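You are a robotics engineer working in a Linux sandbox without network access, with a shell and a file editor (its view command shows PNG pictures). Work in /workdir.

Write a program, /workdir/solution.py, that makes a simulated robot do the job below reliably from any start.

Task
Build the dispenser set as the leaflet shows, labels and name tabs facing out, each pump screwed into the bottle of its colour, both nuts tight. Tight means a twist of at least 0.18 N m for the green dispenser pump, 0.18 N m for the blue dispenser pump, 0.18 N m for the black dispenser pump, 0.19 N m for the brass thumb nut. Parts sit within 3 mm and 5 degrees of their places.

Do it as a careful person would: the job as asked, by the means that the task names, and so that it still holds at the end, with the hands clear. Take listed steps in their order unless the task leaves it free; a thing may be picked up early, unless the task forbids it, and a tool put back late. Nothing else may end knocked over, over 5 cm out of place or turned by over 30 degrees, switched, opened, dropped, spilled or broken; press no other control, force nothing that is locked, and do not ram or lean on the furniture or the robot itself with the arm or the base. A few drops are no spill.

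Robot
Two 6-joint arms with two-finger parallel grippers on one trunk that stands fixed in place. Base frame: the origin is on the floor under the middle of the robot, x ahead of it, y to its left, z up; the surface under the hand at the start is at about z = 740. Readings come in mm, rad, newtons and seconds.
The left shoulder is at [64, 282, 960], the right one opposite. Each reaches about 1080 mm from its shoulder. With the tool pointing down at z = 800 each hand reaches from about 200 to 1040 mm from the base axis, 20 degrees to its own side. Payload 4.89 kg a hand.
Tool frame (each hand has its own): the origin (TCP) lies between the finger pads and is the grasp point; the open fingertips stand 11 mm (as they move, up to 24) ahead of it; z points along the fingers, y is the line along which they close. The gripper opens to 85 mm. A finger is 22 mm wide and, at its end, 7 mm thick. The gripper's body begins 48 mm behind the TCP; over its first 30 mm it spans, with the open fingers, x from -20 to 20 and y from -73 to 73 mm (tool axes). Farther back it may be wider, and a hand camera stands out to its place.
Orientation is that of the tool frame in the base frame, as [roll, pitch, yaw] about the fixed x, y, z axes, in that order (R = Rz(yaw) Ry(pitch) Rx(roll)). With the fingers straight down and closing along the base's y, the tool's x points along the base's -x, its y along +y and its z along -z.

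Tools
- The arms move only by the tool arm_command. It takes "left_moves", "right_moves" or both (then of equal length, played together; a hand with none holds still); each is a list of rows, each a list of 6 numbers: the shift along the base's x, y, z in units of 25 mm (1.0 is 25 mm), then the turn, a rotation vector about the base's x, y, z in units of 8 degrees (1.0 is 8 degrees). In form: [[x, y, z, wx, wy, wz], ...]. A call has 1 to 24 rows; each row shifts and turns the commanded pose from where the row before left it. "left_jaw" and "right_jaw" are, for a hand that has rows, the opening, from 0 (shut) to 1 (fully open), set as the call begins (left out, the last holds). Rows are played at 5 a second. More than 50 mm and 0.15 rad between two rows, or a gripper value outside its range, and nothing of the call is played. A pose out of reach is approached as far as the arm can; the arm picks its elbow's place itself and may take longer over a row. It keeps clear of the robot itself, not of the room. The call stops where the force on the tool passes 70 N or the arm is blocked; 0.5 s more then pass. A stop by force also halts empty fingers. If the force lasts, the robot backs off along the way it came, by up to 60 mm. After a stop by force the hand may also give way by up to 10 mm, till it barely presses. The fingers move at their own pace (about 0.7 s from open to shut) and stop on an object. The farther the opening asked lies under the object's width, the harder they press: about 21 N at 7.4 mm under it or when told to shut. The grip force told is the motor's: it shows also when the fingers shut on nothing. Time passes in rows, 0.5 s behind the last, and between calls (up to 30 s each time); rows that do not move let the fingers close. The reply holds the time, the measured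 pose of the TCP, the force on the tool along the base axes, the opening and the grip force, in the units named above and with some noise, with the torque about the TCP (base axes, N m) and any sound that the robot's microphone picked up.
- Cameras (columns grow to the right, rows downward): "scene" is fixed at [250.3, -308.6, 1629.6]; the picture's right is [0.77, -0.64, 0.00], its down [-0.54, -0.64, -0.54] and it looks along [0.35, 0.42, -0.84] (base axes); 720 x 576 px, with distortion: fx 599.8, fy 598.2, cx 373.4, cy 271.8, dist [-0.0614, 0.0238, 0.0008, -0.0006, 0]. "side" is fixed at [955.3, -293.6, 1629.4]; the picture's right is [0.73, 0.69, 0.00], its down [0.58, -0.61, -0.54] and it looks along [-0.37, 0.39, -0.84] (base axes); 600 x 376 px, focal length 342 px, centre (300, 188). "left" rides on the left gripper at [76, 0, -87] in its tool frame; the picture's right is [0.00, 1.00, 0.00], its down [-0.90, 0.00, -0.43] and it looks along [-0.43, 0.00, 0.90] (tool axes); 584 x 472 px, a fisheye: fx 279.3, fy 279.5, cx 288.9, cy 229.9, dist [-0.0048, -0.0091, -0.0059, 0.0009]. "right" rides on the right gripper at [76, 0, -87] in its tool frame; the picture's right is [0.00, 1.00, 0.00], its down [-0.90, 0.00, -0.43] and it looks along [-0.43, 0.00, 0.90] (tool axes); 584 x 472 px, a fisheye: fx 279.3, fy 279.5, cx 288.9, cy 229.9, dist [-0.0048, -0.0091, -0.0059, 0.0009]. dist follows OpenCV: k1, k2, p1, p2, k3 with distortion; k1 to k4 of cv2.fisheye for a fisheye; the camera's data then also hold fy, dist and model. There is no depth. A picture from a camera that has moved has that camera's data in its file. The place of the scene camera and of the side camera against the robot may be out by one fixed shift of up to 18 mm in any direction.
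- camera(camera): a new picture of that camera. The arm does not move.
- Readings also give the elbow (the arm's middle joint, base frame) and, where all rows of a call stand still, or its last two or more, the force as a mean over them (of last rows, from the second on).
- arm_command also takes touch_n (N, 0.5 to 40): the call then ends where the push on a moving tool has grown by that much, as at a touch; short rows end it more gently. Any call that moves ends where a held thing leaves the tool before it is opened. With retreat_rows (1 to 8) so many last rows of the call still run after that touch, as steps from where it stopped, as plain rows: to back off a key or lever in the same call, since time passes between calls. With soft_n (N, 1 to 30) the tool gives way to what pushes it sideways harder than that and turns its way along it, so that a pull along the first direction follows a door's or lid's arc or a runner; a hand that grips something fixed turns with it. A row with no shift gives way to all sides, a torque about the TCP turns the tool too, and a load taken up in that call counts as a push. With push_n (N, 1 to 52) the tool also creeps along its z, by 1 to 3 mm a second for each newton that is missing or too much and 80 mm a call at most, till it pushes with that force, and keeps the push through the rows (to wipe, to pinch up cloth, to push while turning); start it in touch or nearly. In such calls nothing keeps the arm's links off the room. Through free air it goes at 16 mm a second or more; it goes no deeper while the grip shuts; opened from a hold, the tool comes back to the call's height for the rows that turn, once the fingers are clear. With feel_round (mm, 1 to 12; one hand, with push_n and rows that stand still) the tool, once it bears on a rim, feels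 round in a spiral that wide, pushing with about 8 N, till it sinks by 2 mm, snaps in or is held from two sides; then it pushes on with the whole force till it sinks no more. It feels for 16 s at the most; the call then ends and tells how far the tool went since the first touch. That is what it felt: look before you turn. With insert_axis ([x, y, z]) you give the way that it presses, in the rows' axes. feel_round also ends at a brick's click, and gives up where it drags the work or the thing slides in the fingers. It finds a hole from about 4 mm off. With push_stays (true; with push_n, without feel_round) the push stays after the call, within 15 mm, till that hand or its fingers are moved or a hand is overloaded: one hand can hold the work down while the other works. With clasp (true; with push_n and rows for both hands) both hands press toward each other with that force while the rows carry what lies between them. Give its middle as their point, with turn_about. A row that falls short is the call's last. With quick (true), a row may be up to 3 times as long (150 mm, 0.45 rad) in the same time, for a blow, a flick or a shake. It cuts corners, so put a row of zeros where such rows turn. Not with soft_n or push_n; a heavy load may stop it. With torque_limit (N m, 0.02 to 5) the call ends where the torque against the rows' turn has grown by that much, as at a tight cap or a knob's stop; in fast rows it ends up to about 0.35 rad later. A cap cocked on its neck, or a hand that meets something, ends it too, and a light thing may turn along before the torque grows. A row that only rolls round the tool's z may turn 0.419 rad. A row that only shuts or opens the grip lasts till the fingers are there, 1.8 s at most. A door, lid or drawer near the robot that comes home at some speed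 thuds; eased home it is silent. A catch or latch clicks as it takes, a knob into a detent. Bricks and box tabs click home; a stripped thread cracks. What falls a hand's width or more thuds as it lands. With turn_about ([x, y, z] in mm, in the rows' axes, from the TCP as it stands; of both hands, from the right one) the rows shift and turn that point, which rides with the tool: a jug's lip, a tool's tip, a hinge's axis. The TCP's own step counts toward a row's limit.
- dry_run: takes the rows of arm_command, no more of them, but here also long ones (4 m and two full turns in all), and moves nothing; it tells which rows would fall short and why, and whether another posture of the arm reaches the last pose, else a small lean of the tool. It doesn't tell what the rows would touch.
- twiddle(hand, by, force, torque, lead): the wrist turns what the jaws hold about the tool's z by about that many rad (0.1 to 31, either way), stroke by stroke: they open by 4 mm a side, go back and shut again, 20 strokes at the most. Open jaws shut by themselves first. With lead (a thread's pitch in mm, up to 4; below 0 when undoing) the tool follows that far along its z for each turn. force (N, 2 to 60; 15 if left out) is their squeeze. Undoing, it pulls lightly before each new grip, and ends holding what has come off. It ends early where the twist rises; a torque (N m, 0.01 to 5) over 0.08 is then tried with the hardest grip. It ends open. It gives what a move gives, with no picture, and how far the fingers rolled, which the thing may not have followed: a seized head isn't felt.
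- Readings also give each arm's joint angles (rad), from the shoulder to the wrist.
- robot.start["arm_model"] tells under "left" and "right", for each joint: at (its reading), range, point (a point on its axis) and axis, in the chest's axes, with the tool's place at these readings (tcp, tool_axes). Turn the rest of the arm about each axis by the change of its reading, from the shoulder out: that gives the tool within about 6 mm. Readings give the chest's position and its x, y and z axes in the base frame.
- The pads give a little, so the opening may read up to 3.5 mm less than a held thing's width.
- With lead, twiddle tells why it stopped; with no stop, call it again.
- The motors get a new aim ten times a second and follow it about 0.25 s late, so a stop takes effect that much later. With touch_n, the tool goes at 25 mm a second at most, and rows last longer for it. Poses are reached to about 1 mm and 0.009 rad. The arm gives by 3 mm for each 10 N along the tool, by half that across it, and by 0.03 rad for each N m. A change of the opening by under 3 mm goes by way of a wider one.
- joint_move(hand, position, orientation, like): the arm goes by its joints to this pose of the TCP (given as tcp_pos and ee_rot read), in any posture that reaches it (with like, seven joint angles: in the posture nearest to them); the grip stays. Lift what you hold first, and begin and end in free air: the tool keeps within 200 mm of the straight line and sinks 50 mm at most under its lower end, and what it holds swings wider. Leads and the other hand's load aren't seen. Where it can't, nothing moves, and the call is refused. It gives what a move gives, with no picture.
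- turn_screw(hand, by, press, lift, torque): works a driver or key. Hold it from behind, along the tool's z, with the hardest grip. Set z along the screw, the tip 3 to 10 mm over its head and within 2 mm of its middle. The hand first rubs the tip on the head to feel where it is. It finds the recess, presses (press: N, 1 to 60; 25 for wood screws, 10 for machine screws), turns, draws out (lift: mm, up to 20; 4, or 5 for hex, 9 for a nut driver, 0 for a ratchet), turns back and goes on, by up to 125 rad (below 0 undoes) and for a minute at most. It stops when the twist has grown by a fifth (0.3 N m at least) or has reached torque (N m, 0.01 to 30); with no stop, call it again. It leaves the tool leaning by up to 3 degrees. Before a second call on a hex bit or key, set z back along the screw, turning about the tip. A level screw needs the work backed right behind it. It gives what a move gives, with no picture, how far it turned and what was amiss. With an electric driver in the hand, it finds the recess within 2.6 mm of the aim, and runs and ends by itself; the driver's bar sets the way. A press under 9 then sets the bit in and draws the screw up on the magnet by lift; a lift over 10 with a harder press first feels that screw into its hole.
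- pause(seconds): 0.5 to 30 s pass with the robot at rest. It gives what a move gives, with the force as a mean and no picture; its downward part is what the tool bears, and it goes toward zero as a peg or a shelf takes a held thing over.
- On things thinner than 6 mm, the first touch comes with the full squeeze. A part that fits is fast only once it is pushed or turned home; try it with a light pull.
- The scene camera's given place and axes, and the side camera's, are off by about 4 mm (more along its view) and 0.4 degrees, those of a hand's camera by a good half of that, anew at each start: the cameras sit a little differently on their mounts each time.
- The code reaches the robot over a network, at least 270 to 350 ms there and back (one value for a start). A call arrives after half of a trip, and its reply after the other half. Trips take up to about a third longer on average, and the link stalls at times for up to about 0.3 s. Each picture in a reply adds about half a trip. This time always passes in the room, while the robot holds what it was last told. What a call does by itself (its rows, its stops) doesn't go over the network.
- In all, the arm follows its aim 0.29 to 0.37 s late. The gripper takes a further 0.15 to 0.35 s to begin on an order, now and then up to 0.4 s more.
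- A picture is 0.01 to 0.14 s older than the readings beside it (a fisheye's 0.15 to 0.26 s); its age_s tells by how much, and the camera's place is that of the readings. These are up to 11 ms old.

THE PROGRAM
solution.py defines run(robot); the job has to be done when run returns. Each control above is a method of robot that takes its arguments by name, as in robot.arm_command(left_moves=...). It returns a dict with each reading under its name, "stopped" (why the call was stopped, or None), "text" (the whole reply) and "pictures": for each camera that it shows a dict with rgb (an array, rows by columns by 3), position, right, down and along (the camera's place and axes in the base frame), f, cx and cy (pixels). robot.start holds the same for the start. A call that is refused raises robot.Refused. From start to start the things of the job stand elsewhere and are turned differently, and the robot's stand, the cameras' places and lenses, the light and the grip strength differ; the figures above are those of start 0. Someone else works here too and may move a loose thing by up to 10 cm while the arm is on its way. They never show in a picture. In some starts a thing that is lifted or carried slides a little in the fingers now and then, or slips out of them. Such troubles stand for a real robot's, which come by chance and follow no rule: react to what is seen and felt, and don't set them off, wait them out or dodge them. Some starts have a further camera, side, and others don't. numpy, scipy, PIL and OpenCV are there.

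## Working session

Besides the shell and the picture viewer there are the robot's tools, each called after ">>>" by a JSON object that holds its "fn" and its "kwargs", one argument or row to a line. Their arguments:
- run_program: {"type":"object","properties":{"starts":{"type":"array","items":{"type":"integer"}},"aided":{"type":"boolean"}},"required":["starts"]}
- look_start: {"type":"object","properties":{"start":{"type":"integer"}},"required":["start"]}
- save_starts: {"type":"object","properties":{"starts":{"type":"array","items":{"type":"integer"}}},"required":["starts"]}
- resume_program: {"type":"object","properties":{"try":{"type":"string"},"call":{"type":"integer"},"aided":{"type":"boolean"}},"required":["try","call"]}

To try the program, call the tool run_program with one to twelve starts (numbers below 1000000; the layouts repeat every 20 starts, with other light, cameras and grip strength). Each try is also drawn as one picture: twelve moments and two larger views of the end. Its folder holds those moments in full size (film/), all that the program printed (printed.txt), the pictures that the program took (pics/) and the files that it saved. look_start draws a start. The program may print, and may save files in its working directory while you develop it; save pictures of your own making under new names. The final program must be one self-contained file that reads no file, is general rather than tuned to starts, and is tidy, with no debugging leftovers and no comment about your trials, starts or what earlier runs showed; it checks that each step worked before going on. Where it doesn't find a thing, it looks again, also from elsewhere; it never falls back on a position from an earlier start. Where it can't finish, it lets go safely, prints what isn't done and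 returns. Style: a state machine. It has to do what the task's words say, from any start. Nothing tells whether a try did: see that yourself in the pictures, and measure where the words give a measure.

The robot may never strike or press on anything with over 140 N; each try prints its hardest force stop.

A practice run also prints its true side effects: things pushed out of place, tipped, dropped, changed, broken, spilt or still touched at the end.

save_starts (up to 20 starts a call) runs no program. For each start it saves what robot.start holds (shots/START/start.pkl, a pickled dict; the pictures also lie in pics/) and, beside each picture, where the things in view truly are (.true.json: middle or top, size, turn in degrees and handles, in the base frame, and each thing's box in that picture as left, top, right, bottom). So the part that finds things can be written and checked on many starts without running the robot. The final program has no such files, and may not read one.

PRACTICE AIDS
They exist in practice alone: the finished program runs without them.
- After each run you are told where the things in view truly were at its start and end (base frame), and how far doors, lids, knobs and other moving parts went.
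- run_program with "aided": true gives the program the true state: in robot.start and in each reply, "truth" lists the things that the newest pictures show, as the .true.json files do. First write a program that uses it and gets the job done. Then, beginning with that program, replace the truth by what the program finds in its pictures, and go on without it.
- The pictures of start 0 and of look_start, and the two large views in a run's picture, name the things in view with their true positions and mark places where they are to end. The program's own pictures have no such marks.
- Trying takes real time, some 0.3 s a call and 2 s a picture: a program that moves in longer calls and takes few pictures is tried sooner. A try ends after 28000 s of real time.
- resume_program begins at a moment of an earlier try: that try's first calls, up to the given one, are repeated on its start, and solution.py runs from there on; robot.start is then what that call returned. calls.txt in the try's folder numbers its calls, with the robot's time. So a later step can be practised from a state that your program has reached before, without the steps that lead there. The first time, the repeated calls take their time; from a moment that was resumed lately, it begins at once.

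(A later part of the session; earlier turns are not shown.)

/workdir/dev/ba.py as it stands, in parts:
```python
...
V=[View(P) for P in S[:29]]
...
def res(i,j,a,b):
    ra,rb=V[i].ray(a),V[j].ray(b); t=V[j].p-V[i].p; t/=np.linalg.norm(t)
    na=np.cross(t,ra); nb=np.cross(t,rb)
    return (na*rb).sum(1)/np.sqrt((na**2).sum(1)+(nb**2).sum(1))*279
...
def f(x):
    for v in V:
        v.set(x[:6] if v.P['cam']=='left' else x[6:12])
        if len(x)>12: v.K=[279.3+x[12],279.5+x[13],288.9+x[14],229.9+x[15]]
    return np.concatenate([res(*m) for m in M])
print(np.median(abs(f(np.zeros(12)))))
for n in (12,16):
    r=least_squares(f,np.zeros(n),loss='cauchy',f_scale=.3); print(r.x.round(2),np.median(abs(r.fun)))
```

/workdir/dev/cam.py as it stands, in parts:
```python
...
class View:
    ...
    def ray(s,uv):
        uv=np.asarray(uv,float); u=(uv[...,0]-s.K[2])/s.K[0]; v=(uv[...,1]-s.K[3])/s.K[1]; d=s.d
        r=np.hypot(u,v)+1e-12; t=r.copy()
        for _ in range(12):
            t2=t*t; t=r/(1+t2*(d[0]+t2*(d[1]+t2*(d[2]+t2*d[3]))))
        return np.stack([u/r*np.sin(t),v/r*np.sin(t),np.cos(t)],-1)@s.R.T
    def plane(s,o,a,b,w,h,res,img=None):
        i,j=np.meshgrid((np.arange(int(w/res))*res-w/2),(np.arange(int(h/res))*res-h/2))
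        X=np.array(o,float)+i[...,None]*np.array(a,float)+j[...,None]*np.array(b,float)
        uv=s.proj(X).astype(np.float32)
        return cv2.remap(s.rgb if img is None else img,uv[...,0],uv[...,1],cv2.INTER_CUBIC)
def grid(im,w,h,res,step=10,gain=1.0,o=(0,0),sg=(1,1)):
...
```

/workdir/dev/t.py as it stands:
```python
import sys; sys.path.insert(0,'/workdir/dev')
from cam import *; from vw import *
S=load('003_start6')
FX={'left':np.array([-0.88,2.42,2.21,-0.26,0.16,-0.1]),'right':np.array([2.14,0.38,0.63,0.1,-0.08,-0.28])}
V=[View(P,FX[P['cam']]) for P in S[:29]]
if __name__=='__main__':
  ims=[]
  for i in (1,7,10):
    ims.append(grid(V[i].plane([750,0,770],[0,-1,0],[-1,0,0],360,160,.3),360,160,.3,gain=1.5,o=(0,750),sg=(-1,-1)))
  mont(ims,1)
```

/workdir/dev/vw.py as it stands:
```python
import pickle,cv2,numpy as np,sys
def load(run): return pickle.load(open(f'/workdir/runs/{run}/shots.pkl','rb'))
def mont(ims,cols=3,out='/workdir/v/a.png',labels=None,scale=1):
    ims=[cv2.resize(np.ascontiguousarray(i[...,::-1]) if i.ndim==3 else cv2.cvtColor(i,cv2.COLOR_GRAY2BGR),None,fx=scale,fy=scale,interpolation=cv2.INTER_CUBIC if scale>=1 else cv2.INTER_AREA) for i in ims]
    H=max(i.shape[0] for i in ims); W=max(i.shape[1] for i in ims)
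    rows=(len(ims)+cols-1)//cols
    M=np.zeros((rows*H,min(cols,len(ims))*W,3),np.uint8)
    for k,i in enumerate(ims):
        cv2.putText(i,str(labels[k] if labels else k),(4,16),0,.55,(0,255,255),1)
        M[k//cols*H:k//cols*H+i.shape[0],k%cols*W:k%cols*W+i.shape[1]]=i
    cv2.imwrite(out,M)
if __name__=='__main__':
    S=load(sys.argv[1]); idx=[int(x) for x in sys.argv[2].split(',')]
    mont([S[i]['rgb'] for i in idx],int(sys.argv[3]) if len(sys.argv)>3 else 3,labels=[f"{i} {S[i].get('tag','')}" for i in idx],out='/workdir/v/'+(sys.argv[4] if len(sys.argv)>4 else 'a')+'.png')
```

```bash
cd /workdir; sed 's/  */ /g; s/"left joints allow[^]]*]//' runs/004_start6/printed.txt | cut -c1-330 | sed -n '1,42p;60,85p'
```

```text
[ -40. 0. -180.] [0. 0. 0.] 6 e [-0.3 0.3 -1.3] [-0.1 0.4 -1. ] [0. 0. 0.] 2.0 1.5
[ 0. 0. -5.] [0. 0. 0.] 1 e [ 0. 0.3 -1.2] [ 0. 0.3 -1.1] [0. 0. 0.] 4.5 1.0
[ 0. 0. -5.] [0. 0. 0.] 1 e [ 0.1 0.6 -0.2] [ 0. 0.6 -0.2] [0. 0. 0.] 7.0 1.5
[ 0. 0. -5.] [0. 0. 0.] 1 e [-0.2 0.4 -0.5] [-0.2 0.4 -0.3] [0. 0. 0.] 9.4 1.2
[ 0. 0. -5.] [0. 0. 0.] 1 e [ 0. 0.4 -0.8] [-0.1 0.4 -0.7] [0. 0. 0.] 11.9 1.5
[ 0. 0. -5.] [0. 0. 0.] 1 e [ 0.3 0.3 -0.1] [ 0.3 0.3 -0.3] [0. 0. 0.] 14.4 1.0
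[0. 0.5 0. ] [0. 0. 0.] 1 e [ 0.3 -0.2 -0.3] [ 0.3 -0.2 -0.3] [0. 0. 0.] 16.9 1.1
[0. 0.5 0. ] [0. 0. 0.] 1 e [ 0.3 0.8 -0.4] [ 0.3 0.8 -0.4] [0. 0. 0.] 19.3 1.6
[0. 0.5 0. ] [0. 0. 0.] 1 e [ 0.3 0.3 -0.4] [ 0.3 0.3 -0.4] [0. 0. 0.] 21.8 1.1
[0. 0.5 0. ] [0. 0. 0.] 1 e [-0.3 0.6 -0.3] [-0.3 0.5 -0.3] [0. 0. 0.] 24.3 1.4
[0. 0.5 0. ] [0. 0. 0.] 1 e [-0.3 0. -0.3] [-0.3 0. -0.3] [0. 0. 0.] 26.7 1.1
[0. 0.5 0. ] [0. 0. 0.] 1 e [ 0.6 0.1 -0.4] [ 0.6 0.1 -0.4] [0. 0. 0.] 29.2 1.1
[0. 0.5 0. ] [0. 0. 0.] 1 e [ 0.6 -0.4 -0.4] [ 0.6 -0.5 -0.4] [0. 0. 0.] 31.7 1.4
[0. 0.5 0. ] [0. 0. 0.] 1 e [-0.2 0. -0.4] [-0.1 -0.1 -0.4] [0. 0. 0.] 34.2 1.2
[ 0. -0.5 0. ] [0. 0. 0.] 1 e [-0.1 0.4 -0.4] [-0.1 0.4 -0.4] [0. 0. 0.] 36.6 1.4
[ 0. -0.5 0. ] [0. 0. 0.] 1 e [-0.1 0.9 -0.4] [-0.1 0.9 -0.4] [0. 0. 0.] 39.1 1.2
[ 0. -0.5 0. ] [0. 0. 0.] 1 e [-0.2 -0.2 -0.1] [-0.2 -0.1 -0.2] [0. 0. 0.] 41.6 1.0
[ 0. -0.5 0. ] [0. 0. 0.] 1 e [ 0.5 -0.4 -0.2] [ 0.4 -0.3 -0.2] [0. 0. 0.] 44.0 1.3
[ 0. -0.5 0. ] [0. 0. 0.] 1 e [-0.5 -0.5 -0.4] [-0.5 -0.5 -0.3] [0. 0. 0.] 46.5 0.9
[ 0. -0.5 0. ] [0. 0. 0.] 1 e [-0.5 0. -0.3] [-0.5 0. -0.3] [0. 0. 0.] 49.0 1.4
[ 0. -0.5 0. ] [0. 0. 0.] 1 e [-0.3 -1. -0.2] [-0.4 -1. -0.2] [0. 0. 0.] 51.5 1.0
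[ 0. -0.5 0. ] [0. 0. 0.] 1 e [-0.4 -0.5 -0.2] [-0.4 -0.5 -0.2] [0. 0. 0.] 53.9 1.0
[0.7 0. 0. ] [0. 0. 0.] 1 e [-1.1 -0.5 -0.2] [-1.1 -0.5 -0.2] [0. 0. 0.] 56.4 1.7
[0.7 0. 0. ] [0. 0. 0.] 1 e [-1. 0.1 -0.3] [-1.1 0.1 -0.3] [0. 0. 0.] 58.9 1.1
[0.7 0. 0. ] [0. 0. 0.] 1 e [-0.4 -0.1 -0.1] [-0.4 0. -0.2] [0. 0. 0.] 61.3 1.4
[0.7 0. 0. ] [0. 0. 0.] 1 e [-1.1 -0.1 -0.1] [-1.1 -0.1 -0.2] [0. 0. 0.] 63.8 1.1
[0.7 0. 0. ] [0. 0. 0.] 1 e [-0.7 -0.4 0.1] [-0.5 -0.2 0.1] [0. 0. 0.] 66.3 1.2
[0.7 0. 0. ] [0. 0. 0.] 1 e [-0.3 0.6 -0.1] [-0.3 0.6 -0.1] [0. 0. 0.] 68.8 1.6
[-0.7 0. 0. ] [0. 0. 0.] 1 e [-0.4 -0.4 0.1] [-0.4 -0.4 0.1] [0. 0. 0.] 71.2 1.3
[-0.7 0. 0. ] [0. 0. 0.] 1 e [ 0.3 -0.4 0.1] [ 0.3 -0.4 0.1] [0. 0. 0.] 73.7 1.6
[-0.7 0. 0. ] [0. 0. 0.] 1 e [ 0.4 -0.9 -0.2] [ 0.4 -0.9 -0.2] [0. 0. 0.] 76.2 1.4
[-0.7 0. 0. ] [0. 0. 0.] 1 e [ 0.4 -0.4 -0.1] [ 0.4 -0.4 -0.1] [0. 0. 0.] 78.7 1.3
[-0.7 0. 0. ] [0. 0. 0.] 1 e [ 1.1 -0.3 -0.1] [ 1.1 -0.4 -0.1] [0. 0. 0.] 81.1 1.5
[-0.7 0. 0. ] [0. 0. 0.] 1 e [ 0.2 -0.2 0. ] [ 0.3 -0.1 0. ] [0. 0. 0.] 83.6 1.1
[ 0.5 -0.5 2.6] [ 0.1 -0.4 0.3] 1 e [ 0.3 -0.3 0.4] [ 0.4 -0.3 0.4] [-0.07 0.37 -0.25] 86.1 1.5
[ 5.2 3.8 -2.8] [-0.9 -0.4 0. ] 1 e [-0.1 0.1 -0. ] [-0. 0.4 0.1] [-0.04 0. -0.22] 88.5 1.1
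[-9.3 -0.9 -5. ] [-0.5 -0.4 -0.2] 1 e [ 0.4 0. -0.4] [ 0.4 -0.1 -0.3] [ 0.07 0.1 -0.01] 91.0 1.1
[ 1.6 4.2 -0.5] [ 1. -0.5 0.2] 1 e [0. 0.6 0.3] [0. 0.5 0.2] [ 0.09 0.05 -0.23] 93.5 1.3
[ 3.6 0.4 -3. ] [-0.6 -0.3 0.2] 1 e [1.4 1. 0.4] [1.2 0.9 0.4] [-0.01 -0.15 0.11] 96.0 1.0
[-4. -0.8 -0.6] [0.4 0.2 0.2] 1 e [0.5 0.4 0.8] [0.7 0.4 0.9] [ 0.01 0.05 -0.13] 98.4 1.4
[-2.6 -0.5 3.1] [ 1. -0.9 1.1] 1 e [0.6 0.3 0. ] [0.6 0.3 0. ] [-0.32 0.03 -0.07] 100.9 1.0
[5.4 3.1 1.1] [-0.2 1. 1.4] 1 e [-0.4 -0.4 0.8] [-0.4 -0.2 1. ] [ 0.1 -0.19 -0.23] 103.4 1.0
[ 8.6 -36.4 -37.8] [ 4.9 3.1 -8.9] 2 e [-0.7 -0.3 0. ] [-0.7 -0.3 0. ] [-0.03 0.11 -0.09] 148.7 1.8
[0. 0. 0.] [0. 0. 0.] 1 e [-0.7 -0.3 0. ] [-0.7 -0.3 0. ] [-0.03 0.11 -0.09] 152.0 1.4
 [544.3 184.7 790. ] [544.3 184.7 790. ] None [-0.2, -0.5, -0.7] 60.6 {'left_mean force': [0.05, -0.12, -0.11], 'right_mean force': [-0.03, -0.05, -0.09], } {'left_mean force': [-0.06, 0.2, -0.08], 'right_mean force': [0.02, 0.07, -0.06]}
[ 0. 0. -40.] [0. 0. 0.] 20 e [-0.1 -0.5 8.9] [-0.1 -0.6 8.9] [-0.03 0.11 -0.09] 157.8 3.0
 [544.9 184.5 758.9] [544.9 184.4 758.9] stopped in row 18 (left hand): the force on the tool changed by as much as was asked; the commanded pose now lies on the row's line, as far along as the tool got [0.6, 0.5, -0.3] 60.6 {, 'stopped in row 18 (left hand)': "the force on the tool changed by as much as was asked; the commanded
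[0. 0. 0.] [0. 0. 0.] 1 e [0. 0. 0.] [0. 0. 0.] [-0.03 0.11 -0.09] 160.2 1.2
 [544.9 184.4 758.9] [544.9 184.4 758.9] None [0.1, 0.2, 0.2] 60.6 {'left_mean force': [0.03, 0.03, 0.17], 'right_mean force': [0.01, 0.11, 0.17], } {'left_mean force': [-0.33, 0.11, 0.07], 'right_mean force': [0.1, 0.09, -0.03]}
[ 0. 0. -1.] [0. 0. 0.] 1 e [0. 0. 1.] [0. 0.1 1. ] [-0.03 0. -0.09] 162.7 1.2
 [544.9 184.4 758.9] [544.9 184.5 758.9] None [-0.9, 1.3, 2.7] 60.6 {} {'left_mean force': [-0.29, 0.34, 2.51], 'right_mean force': [0.3, 0.02, 0.09]}
[ 0. 0. -1.] [0. 0. 0.] 1 e [0. 0. 1.9] [0. 0. 1.9] [-0.03 0. -0.09] 165.2 1.1
 [544.9 184.4 758.8] [544.9 184.4 758.8] None [-1.0, 1.0, 4.9] 60.6 {} {'left_mean force': [-1.05, 0.42, 5.02], 'right_mean force': [0.16, 0.11, -0.02]}
[ 0. 0. 33.1] [0. 0. 0.] 2 e [-0.9 1. -0.6] [-1. 1. -0.3] [-0.03 0.11 -0.09] 167.8 1.4
 [544. 185.4 789.4] [543.9 185.4 789.7] None [0.8, 0.2, 0.7] 60.6 {} {'left_mean force': [-0.13, 0.19, 0.09], 'right_mean force': [0.06, -0.03, 0.12]}
[0. 0. 0.] [0. 0. 0.] 1 e [-1. 1. -0.3] [-1. 1. -0.4] [-0.03 0.11 -0.09] 171.5 1.5
 [543.9 185.4 789.7] [543.9 185.4 789.6] None [1.0, -0.5, -0.6] 38.4 {'left_mean force': [-0.16, 0.04, 0.09], 'right_mean force': [0.08, 0.11, -0.08], } {'left_mean force': [-0.01, 0.13, -0.14], 'right_mean force': [0.23, -0.29, -0.05]}
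[ 0. 0. -40.] [0. 0. 0.] 20 e [ 0.5 0.9 12.6] [ 0.4 0.9 12.6] [-0.03 0.11 -0.09] 176.9 3.0
 [545.4 185.3 762.6] [545.3 185.3 762.6] stopped in row 16 (left hand): the force on the tool changed by as much as was asked; the commanded pose now lies on the row's line, as far along as the tool got [-1.0, 0.2, 0.8] 38.4 {, 'stopped in row 16 (left hand)': "the force on the tool changed by as much as was asked; the commanded
[0. 0. 0.] [0. 0. 0.] 1 e [0.1 0. 0. ] [0.1 0. 0. ] [-0.03 0.11 -0.09] 179.4 1.2
 [545.4 185.3 762.6] [545.4 185.3 762.6] None [0.8, 0.4, -1.0] 38.4 {'left_mean force': [0.01, 0.2, -0.08], 'right_mean force': [-0.19, 0.12, -0.04], } {'left_mean force': [0.08, -0.03, 0.02], 'right_mean force': [-0.3, -0.11, -0.28]}
[ 0. 0. -1.] [0. 0. 0.] 1 e [0.1 0. 0.9] [0.1 0. 0.9] [-0.03 0. -0.09] 181.8 1.3
 [545.4 185.3 762.5] [545.4 185.3 762.5] None [-1.1, 0.0, 2.8] 38.4 {} {'left_mean force': [-0.47, 0.37, 2.8], 'right_mean force': [-0.12, -0.12, -0.02]}
[ 0. 0. -1.] [0. 0. 0.] 1 e [0.1 0. 1.9] [0.1 0. 1.9] [-0.03 0. -0.09] 184.3 1.3
 [545.4 185.3 762.5] [545.4 185.3 762.5] None [-1.1, 0.3, 5.0] 38.4 {} {'left_mean force': [-1.32, 0.36, 5.29], 'right_mean force': [0.02, -0.06, 0.03]}
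[ 0. 0. 29.4] [0. 0. 0.] 2 e [-0.3 -0.1 -0.8] [-0.3 0. -0.8] [-0.03 0.11 -0.09] 187.0 1.8
 [545. 185.2 789.2] [545. 185.3 789.2] None [0.2, -0.2, 0.4] 38.4 {} {'left_mean force': [0.08, 0.13, 0.23], 'right_mean force': [0.03, -0.07, 0.08]}
[0. 0. 0.] [0. 0. 0.] 1 e [-0.3 0. -0.7] [-0.3 0. -0.7] [-0.03 0.11 -0.09] 190.7 1.8
```

```bash
cd /workdir/dev; cat > t3.py <<'E'
from t import *
S2=load('004_start6'); ims=[]
for i,ax in ((0,0),(1,1),(2,1),(4,1)):
    P=S2[i]; v=View(P,FX['right']); p=np.array(P['read']['left_tcp_pos']); R=Rot.from_euler('xyz',P['read']['left_ee_rot']).as_matrix()
    ims.append(grid(v.plane(p-80*R[:,2],R[:,ax],R[:,2],240,240,.4),240,240,.4,gain=2.5,o=(0,-80),step=20))
mont(ims,2)
E
python3 t3.py
```

```text
(no output)
```

View /workdir/v/a.png

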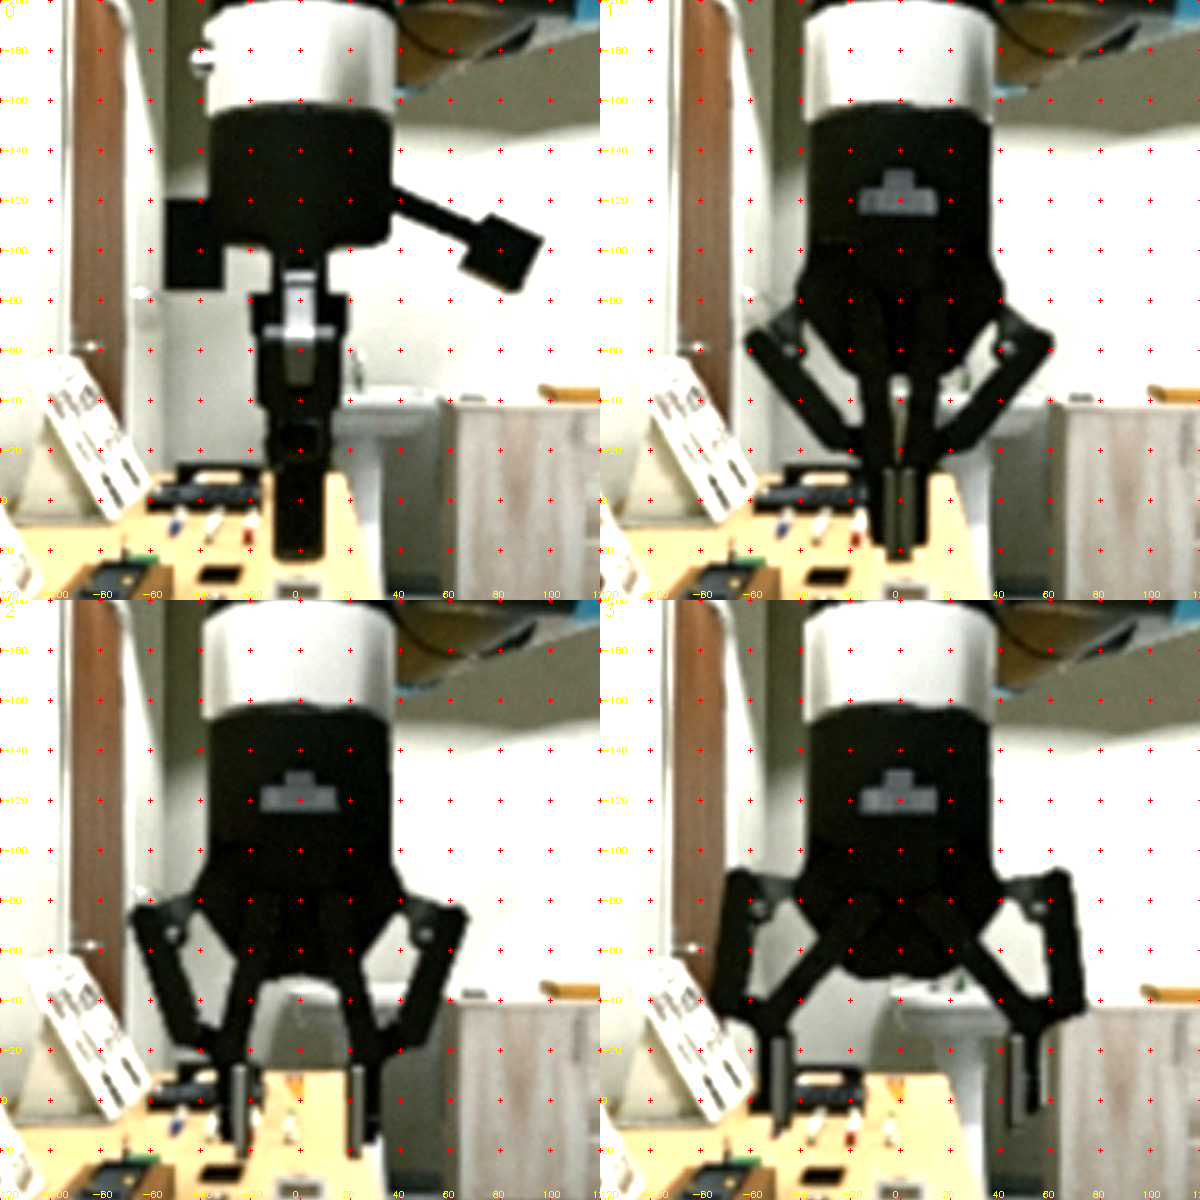

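```bash
cd /workdir/dev; cat > t4.py <<'E'
exec(open('ba.py').read().split('for n in (12,16)')[0].replace('print(','(lambda *a:0)('))
f(np.array([-0.88,2.42,2.21,-0.26,0.16,-0.1,2.14,0.38,0.63,0.1,-0.08,-0.28]))
X=[]
for i,j,a,b in M:
    k=abs(res(i,j,a,b))<.4
    for ra,rb in zip(V[i].ray(a[k]),V[j].ray(b[k])):
        if ra@rb>.985: continue
        t=np.linalg.lstsq(np.c_[ra,-rb],V[j].p-V[i].p,rcond=None)[0]; X.append(V[i].p+t[0]*ra)
X=np.array(X); X=X[(X[:,0]>835)&(X[:,0]<1100)&(abs(X[:,1])<200)&(X[:,2]>750)]
r=least_squares(lambda c:c[0]+c[1]*(X[:,2]-740)+c[2]*X[:,1]-X[:,0],[830,.5,0],loss='cauchy'); c=r.x; print(len(X),c,np.median(abs(r.fun)))
n=np.array([-1,c[2],c[1]]); o=np.array([c[0],0,740])
for uv in [(122,358),(457,362),(117,122),(455,122)]:
    d=V[12].ray(uv); print(V[12].p+d*((o-V[12].p)@n)/(d@n))
d=V[12].ray((80,219)); print('wall',V[12].p+d*(740-V[12].p[2])/d[2])
for uv in [(290,156),(410,160),(100,170)]:
    d=V[16].ray(uv); print('edge',V[16].p+d*(740-V[16].p[2])/d[2])
E
python3 t4.py; cd ..; python3 - <<'E'
import sys; sys.path.insert(0,'dev')
from vw import *
ims=[pickle.load(open(f'shots/{s}/start.pkl','rb'))['pictures']['left' if s%2 else 'right']['rgb'][:400] for s in range(20)]
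mont(ims,4,scale=.8)
E
```

```text
792 [ 8.56662544e+02  5.70151058e-01 -1.73780965e-02] 0.8742904331307386
[1016.02552004 -221.19656831 1012.76806416]
[1012.4865925   227.24906744 1020.2296025 ]
[ 861.82108678 -222.24271727  742.27376077]
[856.87945486 213.22437918 746.8794828 ]
wall [1103.87702448 -468.95935283  740.        ]
edge [462.99594681 268.99698507 740.        ]
edge [461.95643296 396.57099239 740.        ]
edge [465.91430447  42.86300449 740.        ]
```

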